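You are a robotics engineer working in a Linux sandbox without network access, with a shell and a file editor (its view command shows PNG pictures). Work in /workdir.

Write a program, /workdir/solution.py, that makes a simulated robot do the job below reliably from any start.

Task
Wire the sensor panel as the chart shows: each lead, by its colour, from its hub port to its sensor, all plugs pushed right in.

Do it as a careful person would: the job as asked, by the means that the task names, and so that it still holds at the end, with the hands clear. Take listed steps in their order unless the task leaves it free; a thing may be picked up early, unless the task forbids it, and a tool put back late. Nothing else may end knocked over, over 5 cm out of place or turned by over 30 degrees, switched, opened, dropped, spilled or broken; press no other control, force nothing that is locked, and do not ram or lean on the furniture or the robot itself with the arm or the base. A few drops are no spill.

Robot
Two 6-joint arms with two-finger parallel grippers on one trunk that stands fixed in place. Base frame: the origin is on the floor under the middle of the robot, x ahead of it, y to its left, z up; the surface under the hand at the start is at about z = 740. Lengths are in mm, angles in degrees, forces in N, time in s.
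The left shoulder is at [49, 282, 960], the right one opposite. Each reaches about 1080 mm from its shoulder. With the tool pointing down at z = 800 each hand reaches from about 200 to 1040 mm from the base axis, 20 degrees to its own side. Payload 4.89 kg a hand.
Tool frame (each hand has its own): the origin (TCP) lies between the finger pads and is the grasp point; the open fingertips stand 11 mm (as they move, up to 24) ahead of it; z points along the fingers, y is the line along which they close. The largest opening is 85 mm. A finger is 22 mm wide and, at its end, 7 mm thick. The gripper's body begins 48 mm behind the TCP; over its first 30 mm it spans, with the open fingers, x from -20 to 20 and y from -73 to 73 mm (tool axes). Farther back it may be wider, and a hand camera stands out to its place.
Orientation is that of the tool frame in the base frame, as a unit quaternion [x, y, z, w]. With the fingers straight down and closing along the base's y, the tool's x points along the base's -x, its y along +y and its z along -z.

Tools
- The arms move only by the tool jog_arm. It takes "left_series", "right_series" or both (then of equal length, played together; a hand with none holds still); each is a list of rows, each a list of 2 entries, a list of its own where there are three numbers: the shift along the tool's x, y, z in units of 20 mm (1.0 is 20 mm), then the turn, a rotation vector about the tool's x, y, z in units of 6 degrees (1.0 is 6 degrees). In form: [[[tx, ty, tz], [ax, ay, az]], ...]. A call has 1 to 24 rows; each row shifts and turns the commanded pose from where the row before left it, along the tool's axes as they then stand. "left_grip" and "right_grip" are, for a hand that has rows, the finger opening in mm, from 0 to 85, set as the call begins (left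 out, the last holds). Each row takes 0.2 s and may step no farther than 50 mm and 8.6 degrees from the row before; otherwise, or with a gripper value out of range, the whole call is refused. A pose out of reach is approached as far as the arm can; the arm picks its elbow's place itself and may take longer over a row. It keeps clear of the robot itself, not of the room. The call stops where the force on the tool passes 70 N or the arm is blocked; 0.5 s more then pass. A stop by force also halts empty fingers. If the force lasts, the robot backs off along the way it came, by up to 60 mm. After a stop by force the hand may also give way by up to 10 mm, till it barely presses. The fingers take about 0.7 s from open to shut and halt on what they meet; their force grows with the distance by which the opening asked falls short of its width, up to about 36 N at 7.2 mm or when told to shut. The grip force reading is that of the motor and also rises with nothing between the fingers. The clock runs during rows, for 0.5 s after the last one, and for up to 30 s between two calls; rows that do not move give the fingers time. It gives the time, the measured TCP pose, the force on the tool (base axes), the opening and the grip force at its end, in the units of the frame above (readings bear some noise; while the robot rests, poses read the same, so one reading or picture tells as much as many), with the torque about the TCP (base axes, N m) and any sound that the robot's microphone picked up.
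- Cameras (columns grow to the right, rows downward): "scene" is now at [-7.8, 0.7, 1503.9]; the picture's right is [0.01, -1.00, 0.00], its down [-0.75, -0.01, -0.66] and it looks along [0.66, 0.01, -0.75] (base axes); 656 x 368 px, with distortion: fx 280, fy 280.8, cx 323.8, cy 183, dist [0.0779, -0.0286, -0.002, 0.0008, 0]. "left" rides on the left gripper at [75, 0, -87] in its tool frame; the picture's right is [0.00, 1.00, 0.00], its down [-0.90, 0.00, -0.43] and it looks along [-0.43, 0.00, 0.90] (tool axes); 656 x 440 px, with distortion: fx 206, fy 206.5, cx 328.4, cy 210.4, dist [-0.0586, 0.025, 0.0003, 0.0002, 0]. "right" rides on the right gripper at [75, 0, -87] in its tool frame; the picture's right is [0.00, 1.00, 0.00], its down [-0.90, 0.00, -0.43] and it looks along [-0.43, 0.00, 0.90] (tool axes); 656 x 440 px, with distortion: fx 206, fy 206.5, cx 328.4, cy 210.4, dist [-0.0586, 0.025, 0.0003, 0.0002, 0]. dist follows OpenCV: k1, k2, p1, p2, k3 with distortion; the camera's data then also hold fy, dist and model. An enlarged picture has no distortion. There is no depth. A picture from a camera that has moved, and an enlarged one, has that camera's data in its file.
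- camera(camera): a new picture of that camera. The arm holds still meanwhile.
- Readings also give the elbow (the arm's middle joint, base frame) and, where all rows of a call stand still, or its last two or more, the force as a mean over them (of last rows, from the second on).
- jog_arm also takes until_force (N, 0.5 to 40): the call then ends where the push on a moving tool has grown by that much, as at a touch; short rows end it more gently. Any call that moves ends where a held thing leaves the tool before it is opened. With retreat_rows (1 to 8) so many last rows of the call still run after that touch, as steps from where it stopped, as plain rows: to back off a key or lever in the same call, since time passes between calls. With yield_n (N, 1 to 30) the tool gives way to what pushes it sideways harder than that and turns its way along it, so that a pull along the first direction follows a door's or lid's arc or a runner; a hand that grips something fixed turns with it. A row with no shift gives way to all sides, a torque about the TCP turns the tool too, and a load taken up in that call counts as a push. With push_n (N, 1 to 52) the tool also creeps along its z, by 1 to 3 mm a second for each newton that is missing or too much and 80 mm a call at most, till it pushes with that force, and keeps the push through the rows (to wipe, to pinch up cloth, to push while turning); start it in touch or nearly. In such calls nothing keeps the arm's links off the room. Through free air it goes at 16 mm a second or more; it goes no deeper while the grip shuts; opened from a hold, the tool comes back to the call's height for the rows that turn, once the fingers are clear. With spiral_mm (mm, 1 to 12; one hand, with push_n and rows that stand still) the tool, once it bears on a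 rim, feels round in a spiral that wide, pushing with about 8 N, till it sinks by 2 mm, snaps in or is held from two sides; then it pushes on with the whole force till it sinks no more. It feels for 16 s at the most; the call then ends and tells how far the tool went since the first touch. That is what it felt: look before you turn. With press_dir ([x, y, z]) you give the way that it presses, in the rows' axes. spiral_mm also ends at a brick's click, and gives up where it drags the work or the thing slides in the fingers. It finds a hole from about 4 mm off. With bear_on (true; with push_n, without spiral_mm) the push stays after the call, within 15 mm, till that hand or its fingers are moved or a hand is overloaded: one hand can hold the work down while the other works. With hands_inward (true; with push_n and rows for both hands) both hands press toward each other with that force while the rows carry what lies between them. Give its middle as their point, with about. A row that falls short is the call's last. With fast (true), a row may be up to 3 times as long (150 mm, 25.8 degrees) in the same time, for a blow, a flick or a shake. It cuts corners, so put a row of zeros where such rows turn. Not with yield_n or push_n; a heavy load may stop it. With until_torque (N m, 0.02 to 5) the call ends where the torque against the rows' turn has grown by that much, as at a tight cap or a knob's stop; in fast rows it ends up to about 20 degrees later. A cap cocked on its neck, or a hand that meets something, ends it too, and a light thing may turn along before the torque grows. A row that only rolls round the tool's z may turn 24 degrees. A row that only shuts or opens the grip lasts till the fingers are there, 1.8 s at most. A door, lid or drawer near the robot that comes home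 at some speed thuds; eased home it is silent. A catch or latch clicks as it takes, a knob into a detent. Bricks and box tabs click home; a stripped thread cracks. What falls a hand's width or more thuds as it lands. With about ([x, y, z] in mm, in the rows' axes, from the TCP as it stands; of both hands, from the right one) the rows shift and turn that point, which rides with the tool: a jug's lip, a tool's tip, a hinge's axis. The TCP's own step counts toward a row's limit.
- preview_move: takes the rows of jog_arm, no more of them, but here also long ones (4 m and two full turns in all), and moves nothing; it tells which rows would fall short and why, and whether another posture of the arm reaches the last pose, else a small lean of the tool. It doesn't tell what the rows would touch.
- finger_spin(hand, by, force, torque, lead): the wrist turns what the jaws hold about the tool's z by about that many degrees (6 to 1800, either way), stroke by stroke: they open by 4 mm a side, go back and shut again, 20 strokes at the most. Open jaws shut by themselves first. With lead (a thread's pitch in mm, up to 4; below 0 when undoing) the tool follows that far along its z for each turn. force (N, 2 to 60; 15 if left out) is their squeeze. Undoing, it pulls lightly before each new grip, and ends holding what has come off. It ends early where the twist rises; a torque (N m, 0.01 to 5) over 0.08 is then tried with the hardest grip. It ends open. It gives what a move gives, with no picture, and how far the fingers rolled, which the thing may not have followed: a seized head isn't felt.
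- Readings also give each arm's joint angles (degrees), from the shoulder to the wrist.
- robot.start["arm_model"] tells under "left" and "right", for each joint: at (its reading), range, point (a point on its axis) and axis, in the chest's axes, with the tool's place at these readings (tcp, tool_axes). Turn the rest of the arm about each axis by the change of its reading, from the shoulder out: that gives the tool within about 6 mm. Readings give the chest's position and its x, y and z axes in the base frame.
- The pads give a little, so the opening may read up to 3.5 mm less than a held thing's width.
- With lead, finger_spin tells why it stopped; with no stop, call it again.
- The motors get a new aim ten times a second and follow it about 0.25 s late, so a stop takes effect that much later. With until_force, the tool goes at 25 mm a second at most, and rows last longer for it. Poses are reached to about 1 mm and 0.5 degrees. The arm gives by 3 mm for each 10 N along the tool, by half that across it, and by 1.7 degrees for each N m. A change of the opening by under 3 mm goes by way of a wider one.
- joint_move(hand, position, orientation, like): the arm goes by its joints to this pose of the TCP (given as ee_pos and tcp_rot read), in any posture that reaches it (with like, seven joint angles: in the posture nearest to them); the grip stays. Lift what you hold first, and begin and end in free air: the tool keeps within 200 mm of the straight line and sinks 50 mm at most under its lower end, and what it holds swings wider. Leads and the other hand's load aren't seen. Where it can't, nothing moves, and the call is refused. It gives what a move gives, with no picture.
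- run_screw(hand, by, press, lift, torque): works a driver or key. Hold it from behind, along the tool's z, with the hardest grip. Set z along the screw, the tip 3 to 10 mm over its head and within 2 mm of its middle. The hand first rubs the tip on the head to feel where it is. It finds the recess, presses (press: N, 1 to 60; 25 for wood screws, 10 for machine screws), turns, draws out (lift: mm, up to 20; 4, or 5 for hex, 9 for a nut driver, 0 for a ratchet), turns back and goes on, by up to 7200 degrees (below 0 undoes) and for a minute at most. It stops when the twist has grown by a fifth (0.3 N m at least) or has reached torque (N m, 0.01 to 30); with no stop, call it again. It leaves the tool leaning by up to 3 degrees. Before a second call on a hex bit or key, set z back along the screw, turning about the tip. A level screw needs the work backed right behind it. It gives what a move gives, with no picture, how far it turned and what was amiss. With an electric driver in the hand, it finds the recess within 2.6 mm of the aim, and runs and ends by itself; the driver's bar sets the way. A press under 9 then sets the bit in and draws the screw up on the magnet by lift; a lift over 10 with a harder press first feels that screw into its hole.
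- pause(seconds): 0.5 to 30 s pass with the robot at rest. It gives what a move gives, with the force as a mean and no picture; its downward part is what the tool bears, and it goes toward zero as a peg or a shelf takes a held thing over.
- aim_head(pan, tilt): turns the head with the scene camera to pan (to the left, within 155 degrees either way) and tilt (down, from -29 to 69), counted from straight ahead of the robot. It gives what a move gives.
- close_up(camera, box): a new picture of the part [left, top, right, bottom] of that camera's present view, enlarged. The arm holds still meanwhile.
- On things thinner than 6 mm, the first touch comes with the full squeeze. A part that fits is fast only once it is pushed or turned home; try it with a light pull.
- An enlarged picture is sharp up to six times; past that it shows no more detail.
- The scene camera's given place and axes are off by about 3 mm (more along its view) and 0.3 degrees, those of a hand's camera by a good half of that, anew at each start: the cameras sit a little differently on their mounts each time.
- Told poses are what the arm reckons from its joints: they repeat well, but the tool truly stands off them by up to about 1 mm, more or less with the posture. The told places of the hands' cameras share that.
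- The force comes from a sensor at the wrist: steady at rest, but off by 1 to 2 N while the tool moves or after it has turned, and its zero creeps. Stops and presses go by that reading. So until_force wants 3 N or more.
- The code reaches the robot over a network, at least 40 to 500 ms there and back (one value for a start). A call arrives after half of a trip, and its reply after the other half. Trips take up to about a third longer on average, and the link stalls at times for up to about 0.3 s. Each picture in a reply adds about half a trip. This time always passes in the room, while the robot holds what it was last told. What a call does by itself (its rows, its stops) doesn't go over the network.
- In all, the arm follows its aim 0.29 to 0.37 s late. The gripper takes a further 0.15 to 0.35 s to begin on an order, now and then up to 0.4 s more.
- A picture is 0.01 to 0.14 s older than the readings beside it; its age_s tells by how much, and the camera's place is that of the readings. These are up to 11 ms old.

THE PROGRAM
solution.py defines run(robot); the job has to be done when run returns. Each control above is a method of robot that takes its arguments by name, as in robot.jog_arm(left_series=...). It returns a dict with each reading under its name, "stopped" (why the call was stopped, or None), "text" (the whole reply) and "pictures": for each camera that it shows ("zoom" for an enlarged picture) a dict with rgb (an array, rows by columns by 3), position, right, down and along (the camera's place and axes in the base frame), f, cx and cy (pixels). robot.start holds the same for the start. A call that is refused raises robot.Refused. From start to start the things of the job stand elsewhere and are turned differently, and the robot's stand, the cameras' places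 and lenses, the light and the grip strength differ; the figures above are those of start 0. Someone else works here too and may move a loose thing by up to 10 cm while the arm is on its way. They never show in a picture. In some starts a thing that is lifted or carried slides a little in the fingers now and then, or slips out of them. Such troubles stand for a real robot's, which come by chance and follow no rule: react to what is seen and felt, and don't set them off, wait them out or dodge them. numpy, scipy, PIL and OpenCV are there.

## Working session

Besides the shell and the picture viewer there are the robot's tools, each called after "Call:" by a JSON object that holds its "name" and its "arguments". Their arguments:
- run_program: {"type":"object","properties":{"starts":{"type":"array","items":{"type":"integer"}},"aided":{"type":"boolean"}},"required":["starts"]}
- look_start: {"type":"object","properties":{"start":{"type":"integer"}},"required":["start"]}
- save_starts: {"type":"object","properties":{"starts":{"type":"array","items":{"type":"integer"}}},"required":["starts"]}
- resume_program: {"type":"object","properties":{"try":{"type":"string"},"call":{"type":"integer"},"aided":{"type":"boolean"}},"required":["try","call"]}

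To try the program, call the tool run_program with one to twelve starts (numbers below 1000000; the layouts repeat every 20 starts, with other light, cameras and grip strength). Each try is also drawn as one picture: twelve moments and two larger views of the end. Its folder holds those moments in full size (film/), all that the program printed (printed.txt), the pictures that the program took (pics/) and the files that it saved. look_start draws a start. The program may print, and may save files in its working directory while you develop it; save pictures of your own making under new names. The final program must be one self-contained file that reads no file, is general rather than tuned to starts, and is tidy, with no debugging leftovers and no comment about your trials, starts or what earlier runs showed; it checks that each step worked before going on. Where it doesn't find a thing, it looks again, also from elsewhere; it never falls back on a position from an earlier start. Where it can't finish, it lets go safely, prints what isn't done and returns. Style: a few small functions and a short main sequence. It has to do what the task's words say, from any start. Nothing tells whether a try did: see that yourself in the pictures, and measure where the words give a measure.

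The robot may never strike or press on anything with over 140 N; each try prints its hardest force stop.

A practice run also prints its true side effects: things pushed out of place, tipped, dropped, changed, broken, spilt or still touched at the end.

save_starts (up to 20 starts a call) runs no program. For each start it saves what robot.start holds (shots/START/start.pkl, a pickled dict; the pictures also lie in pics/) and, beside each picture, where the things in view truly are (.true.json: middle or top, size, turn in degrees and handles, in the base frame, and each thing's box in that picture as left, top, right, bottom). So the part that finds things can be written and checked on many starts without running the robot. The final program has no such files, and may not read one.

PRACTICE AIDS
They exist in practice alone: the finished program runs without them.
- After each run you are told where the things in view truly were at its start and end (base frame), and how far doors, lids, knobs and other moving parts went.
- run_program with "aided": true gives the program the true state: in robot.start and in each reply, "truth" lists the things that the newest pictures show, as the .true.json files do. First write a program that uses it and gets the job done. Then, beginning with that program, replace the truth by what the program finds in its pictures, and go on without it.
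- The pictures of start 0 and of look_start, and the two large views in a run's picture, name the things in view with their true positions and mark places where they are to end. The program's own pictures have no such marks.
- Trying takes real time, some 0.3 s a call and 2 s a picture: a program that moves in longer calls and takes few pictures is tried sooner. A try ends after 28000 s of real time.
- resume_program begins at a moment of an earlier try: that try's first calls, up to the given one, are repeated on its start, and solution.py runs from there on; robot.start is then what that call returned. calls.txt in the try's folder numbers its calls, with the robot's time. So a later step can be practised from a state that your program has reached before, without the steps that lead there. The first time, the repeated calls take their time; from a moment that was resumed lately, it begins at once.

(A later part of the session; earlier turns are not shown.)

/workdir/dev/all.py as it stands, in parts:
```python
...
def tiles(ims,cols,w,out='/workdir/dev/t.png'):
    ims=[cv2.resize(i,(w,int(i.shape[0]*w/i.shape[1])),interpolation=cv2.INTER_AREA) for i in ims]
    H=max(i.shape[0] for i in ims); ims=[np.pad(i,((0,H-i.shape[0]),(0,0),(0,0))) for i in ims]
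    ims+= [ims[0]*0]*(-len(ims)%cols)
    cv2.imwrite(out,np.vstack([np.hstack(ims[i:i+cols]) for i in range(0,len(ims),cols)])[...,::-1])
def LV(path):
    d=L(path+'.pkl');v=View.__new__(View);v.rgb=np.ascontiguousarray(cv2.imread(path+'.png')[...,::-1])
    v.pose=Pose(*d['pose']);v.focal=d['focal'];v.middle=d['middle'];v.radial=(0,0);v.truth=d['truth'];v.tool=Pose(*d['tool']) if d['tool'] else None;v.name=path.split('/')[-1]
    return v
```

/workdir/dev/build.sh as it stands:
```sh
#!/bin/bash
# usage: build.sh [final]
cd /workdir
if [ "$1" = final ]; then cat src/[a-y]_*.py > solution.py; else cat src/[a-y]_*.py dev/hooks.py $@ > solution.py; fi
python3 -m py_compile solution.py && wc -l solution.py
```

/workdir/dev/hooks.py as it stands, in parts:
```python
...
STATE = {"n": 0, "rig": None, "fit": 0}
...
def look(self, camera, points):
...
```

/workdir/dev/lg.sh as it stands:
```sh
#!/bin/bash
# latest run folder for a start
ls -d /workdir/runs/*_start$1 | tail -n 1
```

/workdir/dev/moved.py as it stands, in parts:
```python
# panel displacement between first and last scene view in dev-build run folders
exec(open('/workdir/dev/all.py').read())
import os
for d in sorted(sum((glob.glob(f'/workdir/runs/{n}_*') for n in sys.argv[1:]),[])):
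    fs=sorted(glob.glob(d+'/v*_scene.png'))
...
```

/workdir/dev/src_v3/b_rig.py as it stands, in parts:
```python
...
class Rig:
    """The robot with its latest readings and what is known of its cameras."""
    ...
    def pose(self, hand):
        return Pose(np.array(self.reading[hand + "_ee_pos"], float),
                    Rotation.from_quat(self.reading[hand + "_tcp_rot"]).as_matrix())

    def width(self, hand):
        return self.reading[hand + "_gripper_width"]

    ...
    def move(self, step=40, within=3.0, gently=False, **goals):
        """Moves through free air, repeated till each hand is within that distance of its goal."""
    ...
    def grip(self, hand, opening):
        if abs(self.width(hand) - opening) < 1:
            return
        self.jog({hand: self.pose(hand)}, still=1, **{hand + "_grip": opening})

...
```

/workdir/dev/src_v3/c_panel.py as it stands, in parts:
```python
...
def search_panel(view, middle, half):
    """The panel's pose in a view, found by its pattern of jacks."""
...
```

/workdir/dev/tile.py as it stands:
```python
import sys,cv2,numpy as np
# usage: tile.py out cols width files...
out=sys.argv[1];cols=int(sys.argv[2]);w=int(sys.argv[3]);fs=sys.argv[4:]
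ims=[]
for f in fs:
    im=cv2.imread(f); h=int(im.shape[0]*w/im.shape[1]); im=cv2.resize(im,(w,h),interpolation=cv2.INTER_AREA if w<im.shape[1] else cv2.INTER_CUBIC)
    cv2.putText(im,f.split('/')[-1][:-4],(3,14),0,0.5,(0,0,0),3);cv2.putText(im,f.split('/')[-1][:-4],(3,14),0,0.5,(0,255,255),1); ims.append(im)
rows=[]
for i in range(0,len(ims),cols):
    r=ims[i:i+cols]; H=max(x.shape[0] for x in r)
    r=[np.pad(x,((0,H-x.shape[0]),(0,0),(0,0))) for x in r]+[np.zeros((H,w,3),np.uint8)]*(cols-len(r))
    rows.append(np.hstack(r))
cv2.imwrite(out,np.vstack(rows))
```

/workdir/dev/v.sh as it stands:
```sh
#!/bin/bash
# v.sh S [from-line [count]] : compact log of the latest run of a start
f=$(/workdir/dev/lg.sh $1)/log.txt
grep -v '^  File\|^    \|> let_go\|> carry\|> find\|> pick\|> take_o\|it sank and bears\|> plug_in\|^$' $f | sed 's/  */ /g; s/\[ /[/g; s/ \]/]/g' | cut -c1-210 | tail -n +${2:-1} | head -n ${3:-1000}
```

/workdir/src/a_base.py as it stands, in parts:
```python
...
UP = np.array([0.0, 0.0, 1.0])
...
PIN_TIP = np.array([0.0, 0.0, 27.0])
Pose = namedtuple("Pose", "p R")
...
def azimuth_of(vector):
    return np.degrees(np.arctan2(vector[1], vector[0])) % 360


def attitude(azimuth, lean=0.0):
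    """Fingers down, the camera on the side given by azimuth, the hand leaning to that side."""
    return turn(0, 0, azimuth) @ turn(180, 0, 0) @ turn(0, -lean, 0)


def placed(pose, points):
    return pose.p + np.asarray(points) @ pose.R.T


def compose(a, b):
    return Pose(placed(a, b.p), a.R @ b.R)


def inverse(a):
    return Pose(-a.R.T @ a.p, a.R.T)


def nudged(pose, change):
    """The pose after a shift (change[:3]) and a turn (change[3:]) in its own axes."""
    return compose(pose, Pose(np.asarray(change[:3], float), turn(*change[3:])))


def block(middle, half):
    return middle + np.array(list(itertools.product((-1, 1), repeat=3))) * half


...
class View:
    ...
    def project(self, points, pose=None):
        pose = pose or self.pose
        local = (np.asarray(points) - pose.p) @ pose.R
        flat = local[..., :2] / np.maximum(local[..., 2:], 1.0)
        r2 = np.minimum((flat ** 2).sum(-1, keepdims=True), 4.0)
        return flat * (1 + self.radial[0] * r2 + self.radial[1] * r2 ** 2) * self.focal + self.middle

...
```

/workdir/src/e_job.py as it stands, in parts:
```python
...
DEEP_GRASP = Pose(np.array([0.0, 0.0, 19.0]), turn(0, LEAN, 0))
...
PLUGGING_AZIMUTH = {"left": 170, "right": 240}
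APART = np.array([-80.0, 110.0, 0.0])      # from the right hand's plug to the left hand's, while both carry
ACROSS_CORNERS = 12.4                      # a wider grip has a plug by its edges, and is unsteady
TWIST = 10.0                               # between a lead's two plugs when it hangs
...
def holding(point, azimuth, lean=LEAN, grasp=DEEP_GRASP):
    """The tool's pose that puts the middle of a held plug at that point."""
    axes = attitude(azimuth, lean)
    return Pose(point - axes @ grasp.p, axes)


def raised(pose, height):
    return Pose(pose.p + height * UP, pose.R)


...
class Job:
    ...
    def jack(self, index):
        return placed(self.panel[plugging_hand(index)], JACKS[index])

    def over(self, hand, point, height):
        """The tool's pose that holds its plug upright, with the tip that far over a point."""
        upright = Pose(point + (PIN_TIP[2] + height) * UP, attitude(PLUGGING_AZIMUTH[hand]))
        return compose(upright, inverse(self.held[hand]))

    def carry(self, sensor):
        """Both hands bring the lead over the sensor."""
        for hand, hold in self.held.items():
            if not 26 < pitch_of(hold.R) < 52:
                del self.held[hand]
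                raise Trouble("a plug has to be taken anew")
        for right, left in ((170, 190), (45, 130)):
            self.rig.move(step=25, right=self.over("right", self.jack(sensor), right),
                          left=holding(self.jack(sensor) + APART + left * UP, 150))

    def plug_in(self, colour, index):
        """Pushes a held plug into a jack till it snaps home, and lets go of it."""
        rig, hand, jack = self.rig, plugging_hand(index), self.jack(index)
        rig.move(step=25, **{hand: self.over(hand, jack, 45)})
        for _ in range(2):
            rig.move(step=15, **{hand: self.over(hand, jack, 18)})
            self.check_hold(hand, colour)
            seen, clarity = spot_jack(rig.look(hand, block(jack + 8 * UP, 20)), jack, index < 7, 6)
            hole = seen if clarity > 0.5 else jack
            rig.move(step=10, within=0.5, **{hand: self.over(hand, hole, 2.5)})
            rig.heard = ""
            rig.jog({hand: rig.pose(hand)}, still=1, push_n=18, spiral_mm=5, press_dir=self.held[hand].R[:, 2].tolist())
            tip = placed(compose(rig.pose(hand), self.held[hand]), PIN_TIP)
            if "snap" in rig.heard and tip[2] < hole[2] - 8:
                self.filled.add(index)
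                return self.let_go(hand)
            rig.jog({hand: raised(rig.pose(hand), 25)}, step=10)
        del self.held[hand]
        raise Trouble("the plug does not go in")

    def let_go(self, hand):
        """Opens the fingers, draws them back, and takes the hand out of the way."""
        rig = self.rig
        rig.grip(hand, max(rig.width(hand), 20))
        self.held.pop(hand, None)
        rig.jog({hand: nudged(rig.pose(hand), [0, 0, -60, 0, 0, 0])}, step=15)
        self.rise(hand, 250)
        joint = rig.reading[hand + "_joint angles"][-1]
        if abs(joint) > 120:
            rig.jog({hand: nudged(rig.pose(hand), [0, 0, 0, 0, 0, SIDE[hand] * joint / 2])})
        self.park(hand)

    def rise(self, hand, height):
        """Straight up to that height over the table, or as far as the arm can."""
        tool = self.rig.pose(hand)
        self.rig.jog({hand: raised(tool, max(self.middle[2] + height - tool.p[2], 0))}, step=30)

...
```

View /workdir/dev/t.png

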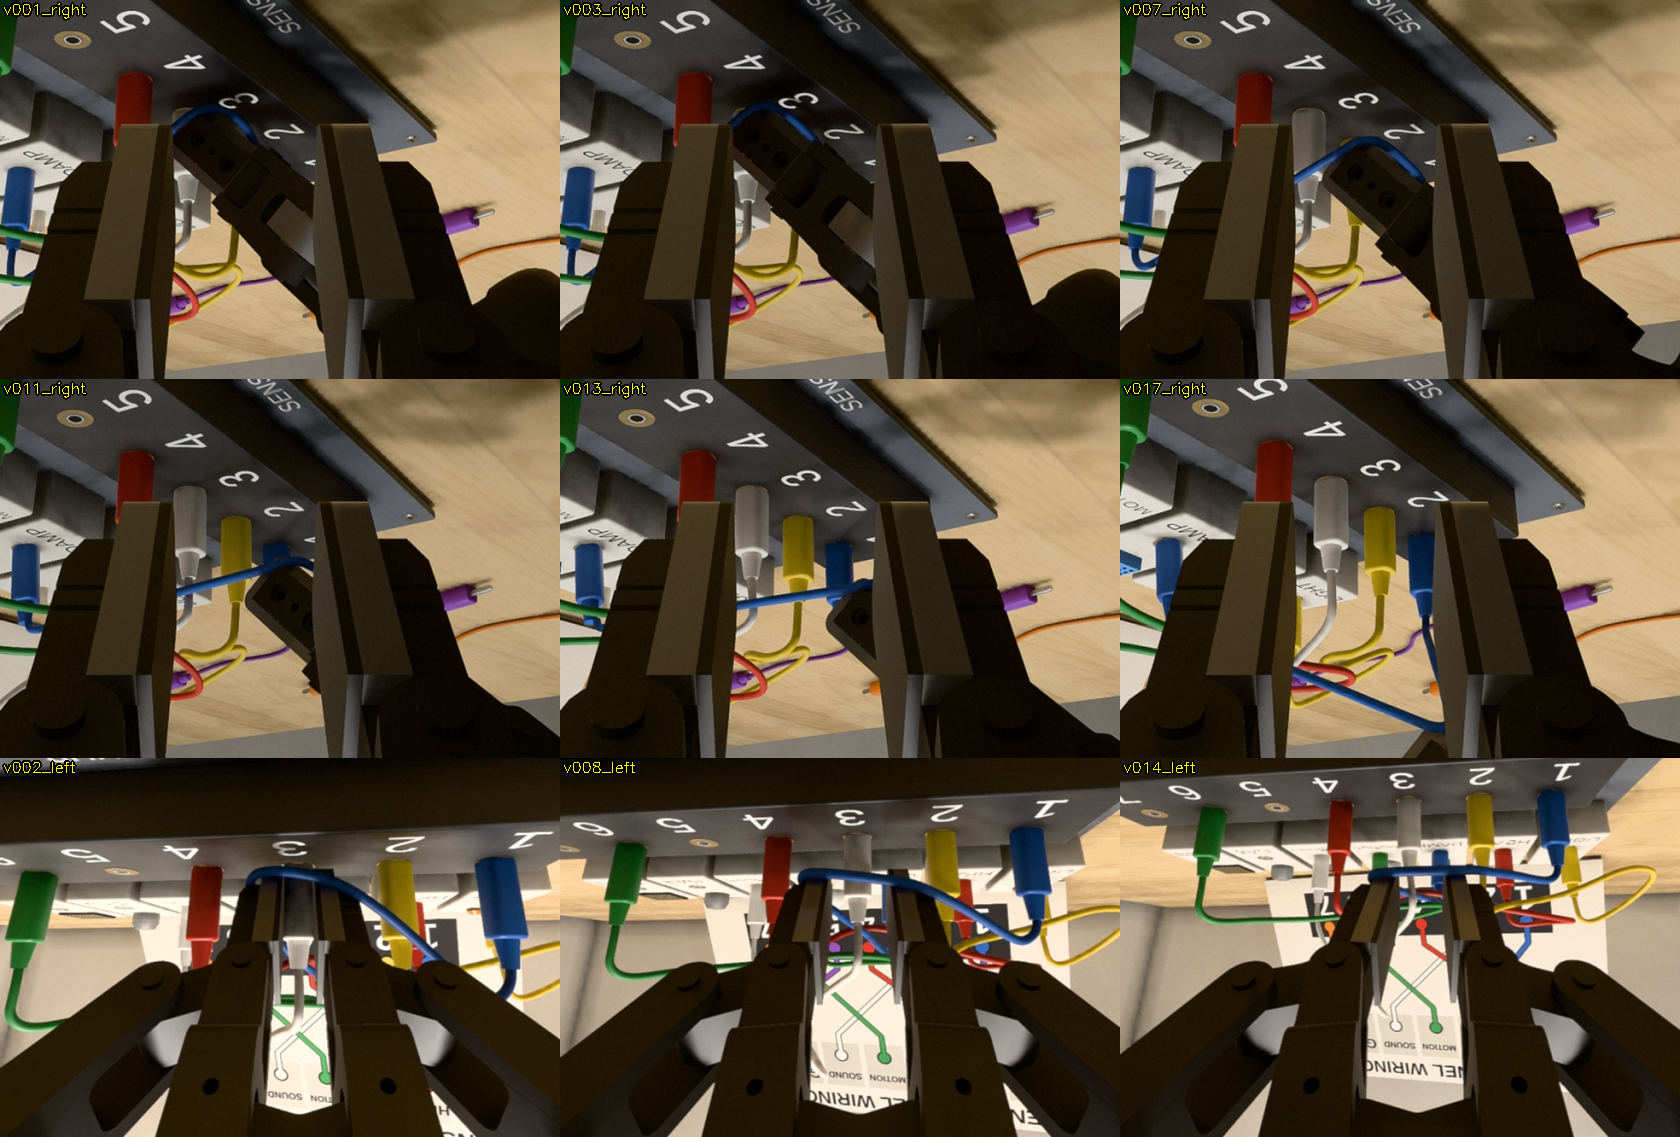

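```bash
cd /workdir && dev/v.sh 5 | tail -n 32 | cut -c1-190; grep 'went since' $(dev/lg.sh 5)/log.txt | tail -3 | cut -c1-250; d=$(dev/lg.sh 5); python3 dev/tile.py dev/t.png 2 800 $(ls $d/v*_left.png | tail -n 3) $(ls $d/v*_scene.png | tail -n 1)
```

```text
[1312s c814 p222] cand [580.5 286.7 745.3] 175 cost 1.4 6.4
[1325s c820 p224] fit v224_left purple q0.80 at [584.2 284.5 745.4] moved [0.1 -1.9 -3.9] tilt 89.0 yaw 86 tool [-67.3 -2.3 73.6] phi 41.0 err [0.7 -1.3 0.4] true tilt 90 yaw 85.0
[1331s c824 p225] fit v225_left purple q0.81 at [584. 284.4 745.4] moved [-0. -0.1 0.2] tilt 89.0 yaw 86 tool [-31.2 -0.1 47.2] phi 41.9 err [0.5 -1.4 0.4] true tilt 90 yaw 85.0
[1334s c826 p226] fit v226_left purple q0.80 at [584.4 284.4 745.4] moved [-0. 0. -0.3] tilt 89.0 yaw 86 tool [-5.6 -0.2 23.7] phi 42.4 err [0.9 -1.4 0.4] true tilt 90 yaw 85.0
[1336s c827 p226] width 11.2 25.0
[1347s c835 p229] fit v229_left purple q0.77 at [542.2 320.5 1024.8] moved [0.1 -0.6 0.3] tilt 57.8 yaw 55 tool [-5.2 -0.6 23.8] phi 42.8 err [0.5 -0.3 0.4] true tilt 59 yaw 54.0
[1359s c840 p230] fit v230_right purple q0.77 at [583. 284.7 800.] moved [8.6 8.2 3.8] tilt 3.4 yaw 45 tool [-65.1 8.8 130.3] phi 18.3 err [-0. 0.8 -2.5] true tilt 3 yaw 43.0
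[1361s c842 p231] fit v231_right purple q0.81 at [584.1 285.9 800.4] moved [-1.7 0.1 -0.4] tilt 2.9 yaw 45 tool [-76.2 -0.2 131.8] phi 47.2 err [1. 2. -2.1] true tilt 3 yaw 43.0
[1361s c842 p231] located [-12.4 -0.8 -3.2] [-0. 0.1 -1.] pitch -1
[1367s c845 p232] fit v232_right purple q0.82 at [582.5 284.1 801.1] moved [0. -0. -0.5] tilt 3.0 yaw 45 tool [-26.3 -0.1 42.1] phi 42.2 err [-0.6 0.2 -1.3] true tilt 3 yaw 43.0
[1371s c848 p233] fit v233_right purple q0.82 at [582.6 284. 801.1] moved [-0.1 -0.2 0.] tilt 3.1 yaw 45 tool [0.4 0. 19.3] phi 42.1 err [-0.4 0.1 -1.4] true tilt 3 yaw 43.0
[1373s c849 p233] width 11.2 24.6
[1381s c852 p233] INJECT purple carryL left
[1385s c855 p233] width 0.0 20.1
[1385s c855 p233] TROUBLE induced carryL
[1385s c855 p233] > recover purple False
[1388s c856 p233] > come_free left
[1400s c863 p233] > lift_clear right
[1410s c870 p236] fit v236_right purple q0.57 at [559.7 -365.6 1025.7] moved [0.1 0.4 -1.2] tilt 56.5 yaw 55 tool [-0.4 0.4 18.4] phi 41.6 err [-0.5 -0.3 -0.7] true tilt 56 yaw 53.0
[1420s c874 p237] fit v237_left purple q0.73 at [561.5 -330.5 800.6] moved [12.6 -34.5 3.2] tilt 22.8 yaw 46 tool [-62.4 -34.3 128.8] phi 25.8 err [5.7 -9. -6.7] true tilt 21 yaw 54.0
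[1423s c876 p238] fit v238_left purple q0.73 at [558.9 -325.4 807.5] moved [6.1 -0.9 -6.6] tilt 23.0 yaw 46 tool [-76.6 1.5 121.6] phi 55.6 err [3. -3.9 0.2] true tilt 21 yaw 54.0
[1423s c876 p238] located [-38.8 -7.6 4.] [-0.3 -0.2 -0.9] pitch 1
[1431s c880 p239] fit v239_left purple q0.80 at [556. -322.7 808.2] moved [-0. -0.2 -0.4] tilt 21.5 yaw 46 tool [-25.9 -0.1 42.2] phi 42.4 err [0.3 -1.3 0.9] true tilt 21 yaw 54.0
[1434s c883 p240] fit v240_left purple q0.79 at [555.9 -322.8 808.] moved [0. -0. 0.2] tilt 21.7 yaw 46 tool [0.1 -0.4 18.8] phi 41.6 err [0.2 -1.4 0.7] true tilt 21 yaw 54.0
[1436s c884 p240] width 11.2 24.7
[1444s c890 p241] fit v241_right purple q0.37 at [665.8 -152. 815.2] moved [0.4 0.4 0.4] tilt 1.6 yaw 60 tool [0.2 0.4 18.5] phi 40.2 err [-1.1 0.1 -1.3] true tilt 0 yaw 59.0
[1444s c891 p242] jack [0.5 1. 0.] 1.18
[1451s c893 p242] tip [0.4 -0.4 -14.4] [-0.8 -0.1 2.] heard: snap
[1461s c900 p243] fit v243_left purple q0.68 at [576.7 -48.9 816.8] moved [-0.2 -0.9 -0.1] tilt 0.4 yaw 80 tool [-0.1 -0.9 18.9] phi 42.0 err [0.7 -0.9 0.3] true tilt 2 yaw 83.0
[1461s c901 p244] jack [-0.4 0.2 0.] 1.57
[1468s c904 p244] tip [-0.3 1.1 -13.1] [1.1 -1. 2.] heard: snap
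[1476s c912 p248] end 174 s cpu
[1304s c805 p217]    the left tool went since the first touch: [-1.5, 0.7, -12.8] | heard: snap | stopped in row 2 (left hand): it sank and bears again, or is held from two sides
[1451s c893 p242]    the right tool went since the first touch: [-0.7, -0.8, -6.5] | heard: snap | stopped in row 2 (right hand): it sank and bears again, or is held from two sides
[1468s c904 p244]    the left tool went since the first touch: [-0.7, 1.1, -10.9] | heard: snap | stopped in row 2 (left hand): it sank and bears again, or is held from two sides
```

View /workdir/dev/t.png

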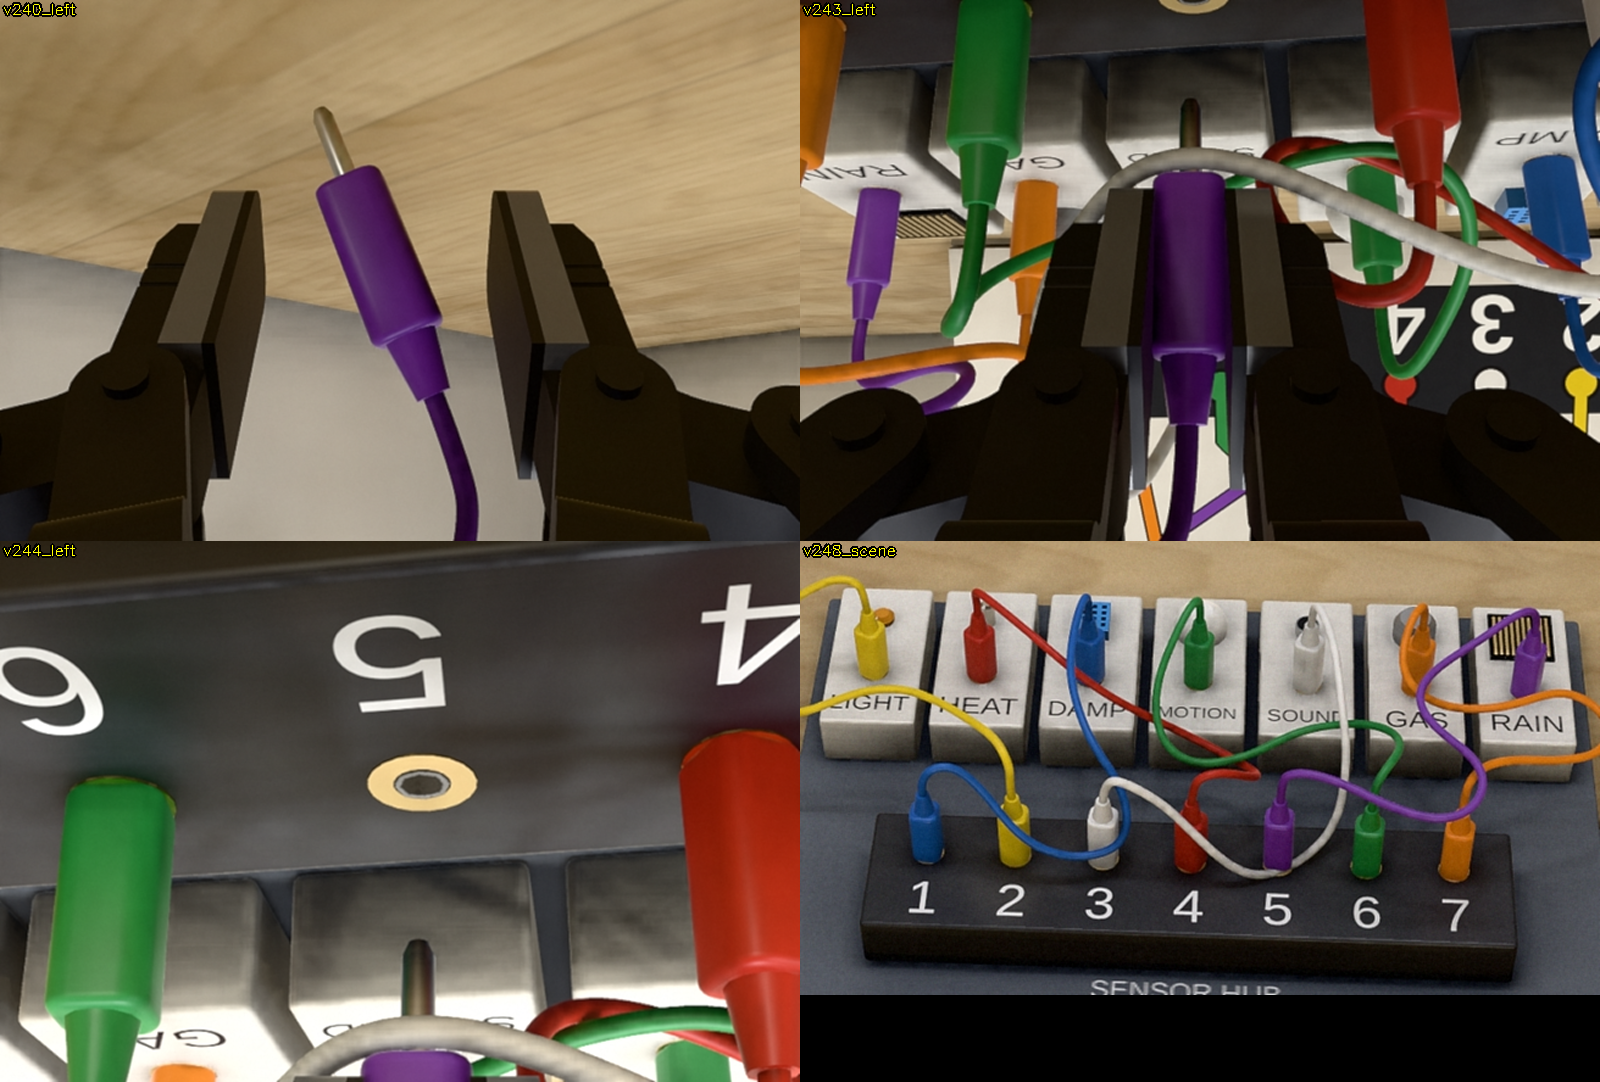

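```bash
cd /workdir && cat > dev/finals.py <<'EOF'
exec(open('/workdir/dev/all.py').read())
import os
ims=[]
for d in sorted(sum((glob.glob(f'/workdir/runs/{n}_*') for n in sys.argv[2:]),[])):
    fs=sorted(glob.glob(d+'/v*_scene.png'))
    if not fs: continue
    v0=LV(fs[0][:-4]); p=search_panel(v0,np.array([660,0,770.6]),330)
    v=LV(fs[-1][:-4]); px=v.project(placed(p,block([-10,0,20],[75,165,30])))
    x0,y0=np.maximum(px.min(0),0).astype(int); x1,y1=px.max(0).astype(int)
    im=np.ascontiguousarray(v.rgb[y0:y1,x0:x1])
    if im.size==0: continue
    im=cv2.resize(im,(500,int(500*im.shape[0]/im.shape[1])))[:260]
    cv2.putText(im,os.path.basename(d),(3,14),0,0.5,(255,255,0),1); ims.append(im)
tiles(ims,int(sys.argv[1]),500)
EOF
python3 dev/finals.py 4 020 021 022 027
```

```text
(no output)
```

View /workdir/dev/t.png

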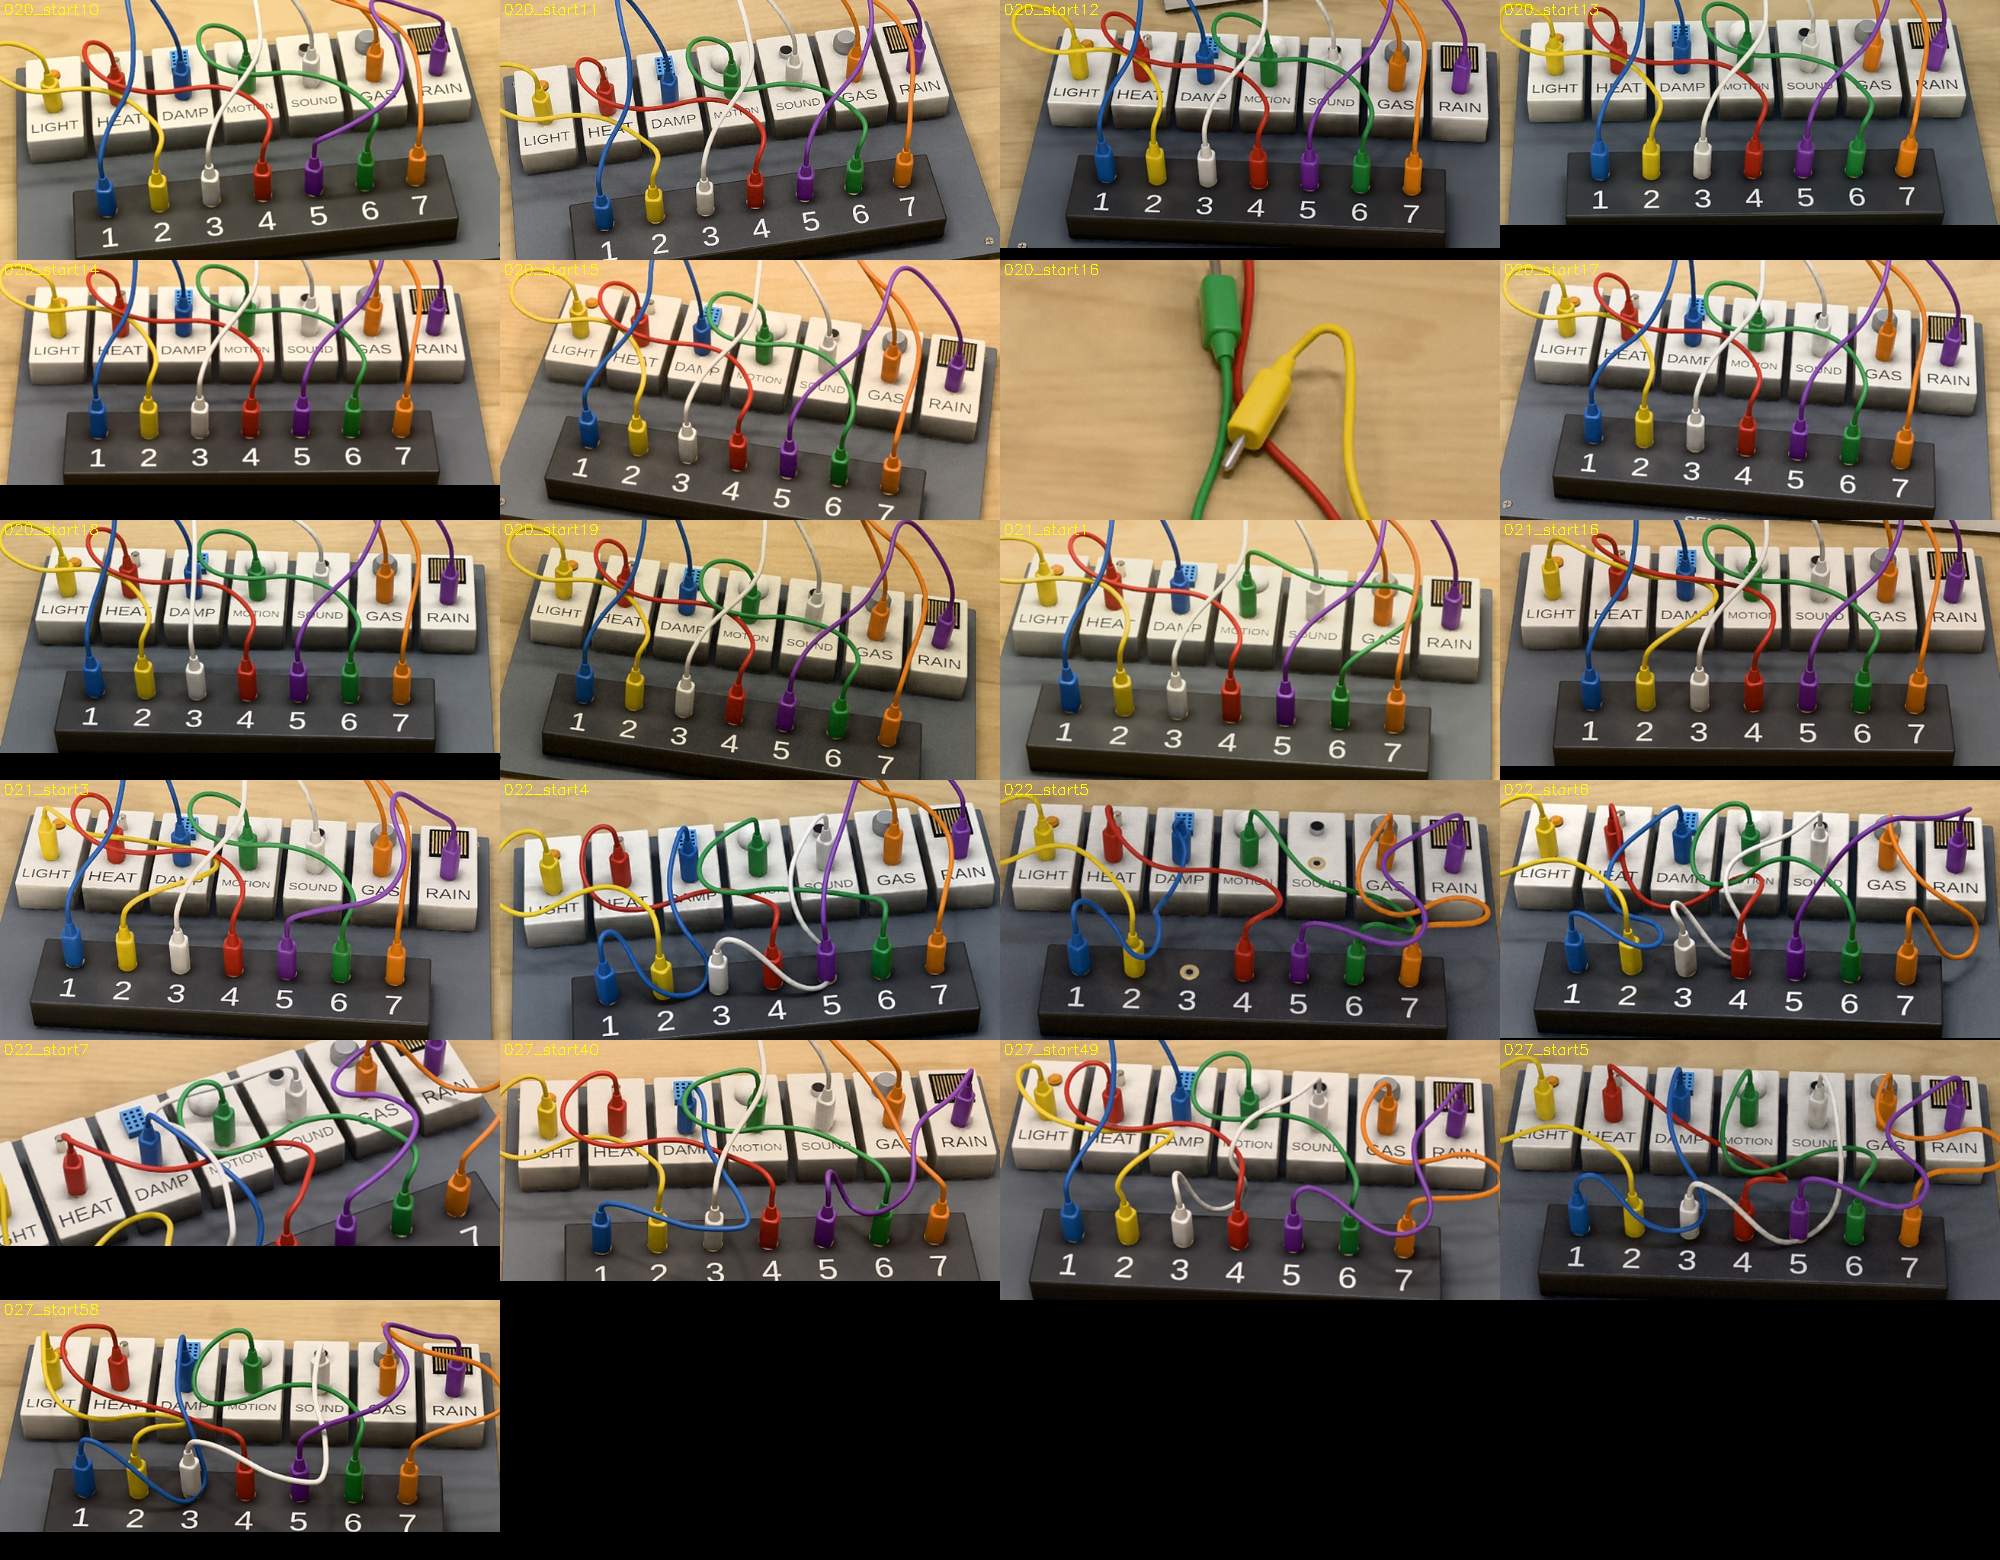

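```bash
cd /workdir && cp -r src dev/src_v4 && python3 - <<'EOF'
f='src/e_job.py'; s=open(f).read()
old=s[s.index('    def let_go(self, hand):'):s.index('        self.rise(hand, 250)')]
new='''    def let_go(self, hand):
        """Opens the fingers, draws them back, and takes the hand out of the way."""
        rig = self.rig
        rig.grip(hand, max(rig.width(hand), 20))
        self.held.pop(hand, None)
        rig.jog({hand: nudged(rig.pose(hand), [0, 0, -60, 0, 0, 0])}, step=15, until_force=4)
        # Pointing straight down, the fingers shed a cable that has caught on them.
        tool = rig.pose(hand)
        rig.jog({hand: holding(placed(tool, DEEP_GRASP.p) + 30 * UP, azimuth_of(tool.R[:, 0]), 0)}, step=15)
'''
s=s.replace(old,new); open(f,'w').write(s)
EOF
cat > dev/diag1.py <<'EOF'

def run(robot):
    job = Job(robot); rig = job.rig
    STATE["rig"] = rig
    _jog = Rig.jog
    def jog(self, goals, *a, **k):
        r = _jog(self, goals, *a, **k)
        print(rig.pose("left").p, rig.reading["left_contact_force"], (r or "")[:60])
        rig.look("scene", block([620, -50, 800], [120, 170, 50]))
        return r
    Rig.jog = jog
    job.let_go("left")
EOF
dev/build.sh dev/diag1.py
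```

```text
991 solution.py
```

Call:
{"name": "resume_program", "arguments": {"try": "027_start40", "call": 638}}

```text
start 40: the program ran to its end; ended at 1049 s after 13 calls; force stops 0; side effects: none; picture: runs/029_start40/film.png
truly, at the start (base frame, mm): blue sensor lead middle [625.0, 179.0, 742.0]; blue sensor plug middle [486.0, 180.0, 745.0], turned 90.0 degrees; blue sensor plug middle [765.0, 179.0, 745.0], turned -90.0 degrees; yellow sensor lead middle [631.0, -279.0, 742.0]; yellow sensor plug middle [491.0, -273.0, 745.0], turned 87.0 degrees; yellow sensor plug middle [770.0, -286.0, 745.0], turned -93.0 degrees; white sensor lead middle [631.0, 138.0, 742.0]; white sensor plug middle [492.0, 147.0, 745.0], turned 86.0 degrees; white sensor plug middle [770.0, 129.0, 745.0], turned -94.0 degrees; red sensor lead middle [657.0, -414.0, 742.0]; red sensor plug middle [523.0, -376.0, 745.0], turned 74.0 degrees; red sensor plug middle [792.0, -451.0, 745.0], turned -106.0 degrees; purple sensor lead middle [728.0, 245.0, 742.0]; purple sensor plug middle [593.0, 212.0, 745.0], turned 104.0 degrees; purple sensor plug middle [864.0, 278.0, 745.0], turned -76.0 degrees; green sensor lead middle [694.0, -357.0, 742.0]
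truly, at the end (base frame, mm): blue sensor lead middle [562.0, -63.0, 825.0]; blue sensor plug middle [644.0, -50.0, 782.0], turned -17.0 degrees; blue sensor plug middle [539.0, -12.0, 783.0], turned -7.0 degrees; yellow sensor lead middle [588.0, 18.0, 813.0]; yellow sensor plug middle [627.0, 38.0, 782.0], turned 165.0 degrees; yellow sensor plug middle [546.0, -46.0, 782.0], turned 2.0 degrees; white sensor lead middle [626.0, -99.0, 847.0]; white sensor plug middle [552.0, -79.0, 782.0], turned 94.0 degrees; white sensor plug middle [661.0, -139.0, 782.0], turned -110.0 degrees; red sensor lead middle [592.0, -34.0, 821.0]; red sensor plug middle [636.0, -6.0, 782.0], turned 165.0 degrees; red sensor plug middle [558.0, -113.0, 782.0], turned 86.0 degrees; purple sensor lead middle [728.0, 245.0, 742.0]; purple sensor plug middle [593.0, 212.0, 745.0], turned 104.0 degrees; purple sensor plug middle [864.0, 278.0, 745.0], turned -76.0 degrees; green sensor lead middle [610.0, -108.0, 822.0]
[578.1 -38.5 797.8] [-0.8, -2.8, 0.3] 
[556.5 -34.9 820.1] [2.9, 1.5, 0.0] stopped in row 3 (left hand): the force on the tool changed 
[570.4 -35.7 855.3] [6.6, 4.1, -2.9] 
[568.9 -36.8 989.5] [0.3, 2.2, -0.8] 
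[ 480.4  370.2 1099.4] [-0.1, 1.0, -1.1]
```

```bash
cd /workdir && d=runs/029_start40; python3 dev/tile.py dev/t.png 2 700 $d/v002_scene.png $d/v003_scene.png $d/v004_scene.png $d/v005_scene.png
```

```text
(no output)
```

View /workdir/dev/t.png

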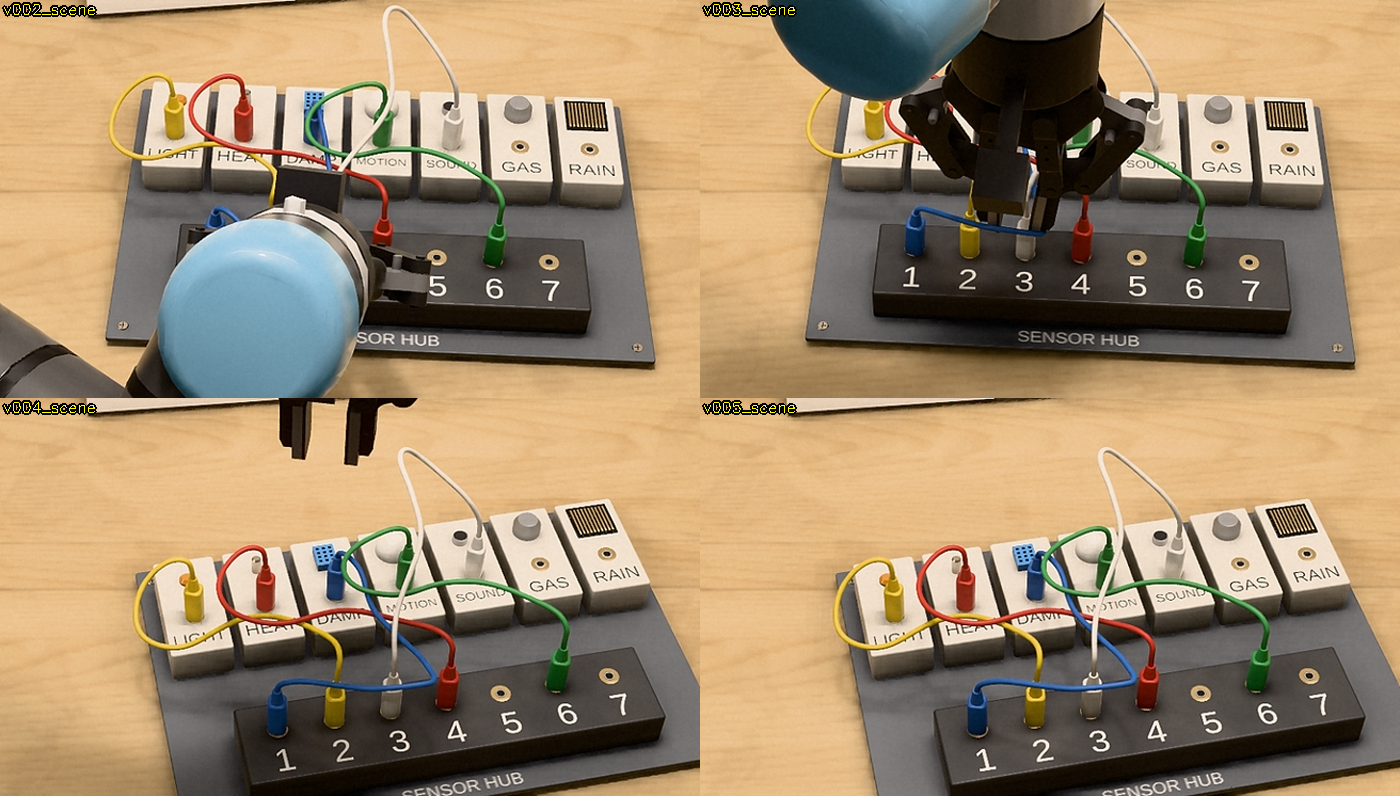

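```bash
cd /workdir && python3 - <<'EOF'
f='src/e_job.py'; s=open(f).read()
old=s[s.index('    def let_go(self, hand):'):s.index('        self.rise(hand, 250)')]
new='''    def let_go(self, hand):
        """Opens the fingers, draws them back just clear of the plug, and takes the hand out of the way."""
        rig = self.rig
        rig.grip(hand, max(rig.width(hand), 20))
        self.held.pop(hand, None)
        rig.jog({hand: nudged(rig.pose(hand), [0, 0, -28, 0, 0, 0])}, step=15)
'''
s=s.replace(old,new); open(f,'w').write(s)
EOF
cat > dev/diag1.py <<'EOF'

def run(robot):
    job = Job(robot); rig = job.rig
    STATE["rig"] = rig
    rig.grip("left", 20)
    rig.jog({"left": nudged(rig.pose("left"), [0, 0, -28, 0, 0, 0])}, step=15)
    for i in range(8):
        print(rig.pose("left").p, rig.reading["left_contact_force"])
        rig.jog({"left": raised(rig.pose("left"), 15)}, step=30)
    rig.look("scene", block([620, -50, 800], [120, 170, 50]))
EOF
dev/build.sh dev/diag1.py
```

```text
986 solution.py
```

Call:
{"name": "resume_program", "arguments": {"try": "027_start40", "call": 638}}

```text
start 40: the program ran to its end; ended at 1048 s after 14 calls; force stops 0; side effects: none; picture: runs/030_start40/film.png
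truly, at the start (base frame, mm): blue sensor lead middle [625.0, 179.0, 742.0]; blue sensor plug middle [486.0, 180.0, 745.0], turned 90.0 degrees; blue sensor plug middle [765.0, 179.0, 745.0], turned -90.0 degrees; yellow sensor lead middle [631.0, -279.0, 742.0]; yellow sensor plug middle [491.0, -273.0, 745.0], turned 87.0 degrees; yellow sensor plug middle [770.0, -286.0, 745.0], turned -93.0 degrees; white sensor lead middle [631.0, 138.0, 742.0]; white sensor plug middle [492.0, 147.0, 745.0], turned 86.0 degrees; white sensor plug middle [770.0, 129.0, 745.0], turned -94.0 degrees; red sensor lead middle [657.0, -414.0, 742.0]; red sensor plug middle [523.0, -376.0, 745.0], turned 74.0 degrees; red sensor plug middle [792.0, -451.0, 745.0], turned -106.0 degrees; purple sensor lead middle [728.0, 245.0, 742.0]; purple sensor plug middle [593.0, 212.0, 745.0], turned 104.0 degrees; purple sensor plug middle [864.0, 278.0, 745.0], turned -76.0 degrees; green sensor lead middle [694.0, -357.0, 742.0]
truly, at the end (base frame, mm): blue sensor lead middle [597.0, -39.0, 827.0]; blue sensor plug middle [678.0, -40.0, 782.0], turned -26.0 degrees; blue sensor plug middle [581.0, 16.0, 782.0], turned -11.0 degrees; yellow sensor lead middle [635.0, 37.0, 813.0]; yellow sensor plug middle [677.0, 50.0, 782.0], turned 155.0 degrees; yellow sensor plug middle [582.0, -18.0, 782.0], turned -8.0 degrees; white sensor lead middle [651.0, -84.0, 848.0]; white sensor plug middle [582.0, -52.0, 782.0], turned 84.0 degrees; white sensor plug middle [680.0, -130.0, 782.0], turned -120.0 degrees; red sensor lead middle [629.0, -15.0, 822.0]; red sensor plug middle [677.0, 5.0, 782.0], turned 155.0 degrees; red sensor plug middle [583.0, -86.0, 782.0], turned 76.0 degrees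; purple sensor lead middle [728.0, 245.0, 742.0]; purple sensor plug middle [593.0, 212.0, 745.0], turned 104.0 degrees; purple sensor plug middle [864.0, 278.0, 745.0], turned -76.0 degrees; green sensor lead middle [636.0, -90.0, 823.0]
[560.  -34.6 817.6] [1.2, -3.0, -0.9]
[559.3 -35.4 831.4] [-1.0, -2.9, -1.4]
[559.3 -34.7 846.6] [0.3, -2.3, -1.5]
[559.7 -34.4 861.2] [1.0, -2.5, -1.8]
[560.4 -34.  875.8] [2.6, -1.8, -3.9]
[561.1 -33.1 888.4] [7.0, 1.5, -7.3]
[561.5 -32.5 902.3] [5.8, 1.7, -11.0]
[558.9 -34.8 921.9] [-1.6, -2.9, -0.9]
```

```bash
cd /workdir && cp dev/src_v4/e_job.py src/e_job.py && python3 - <<'EOF'
f='src/e_job.py'; s=open(f).read()
def rep(a,b):
    global s
    assert s.count(a)==1,a
    s=s.replace(a,b)
rep('''    def over(self, hand, point, height):
        """The tool's pose that holds its plug upright, with the tip that far over a point."""
        upright = Pose(point + (PIN_TIP[2] + height) * UP, attitude(PLUGGING_AZIMUTH[hand]))
        return compose(upright, inverse(self.held[hand]))
''','''    def over(self, hand, point, height, short=0):
        """The tool's pose that holds its plug upright, with the tip that far over a point and that far short of it."""
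        upright = nudged(Pose(point, attitude(PLUGGING_AZIMUTH[hand])), [short, 0, -PIN_TIP[2] - height, 0, 0, 0])
        return compose(upright, inverse(self.held[hand]))
''')
rep('''right=self.over("right", self.jack(sensor), right),''','''right=self.over("right", self.jack(sensor), right, RUN_UP),''')
rep('''        rig.move(step=25, **{hand: self.over(hand, jack, 45)})
        for _ in range(2):
            rig.move(step=15, **{hand: self.over(hand, jack, 18)})
''','''        for height in (45, 10):
            rig.move(step=20, **{hand: self.over(hand, jack, height, RUN_UP)})
        for _ in range(2):
            rig.move(step=15, **{hand: self.over(hand, jack, 10)})
''')
rep('''ACROSS_CORNERS = 12.4 ''','''RUN_UP = 30.0                              # a plug comes in low, to push away a cable that hangs over its jack
ACROSS_CORNERS = 12.4 ''')
open(f,'w').write(s)
EOF
dev/build.sh dev/inject.py
```

```text
1003 solution.py
```

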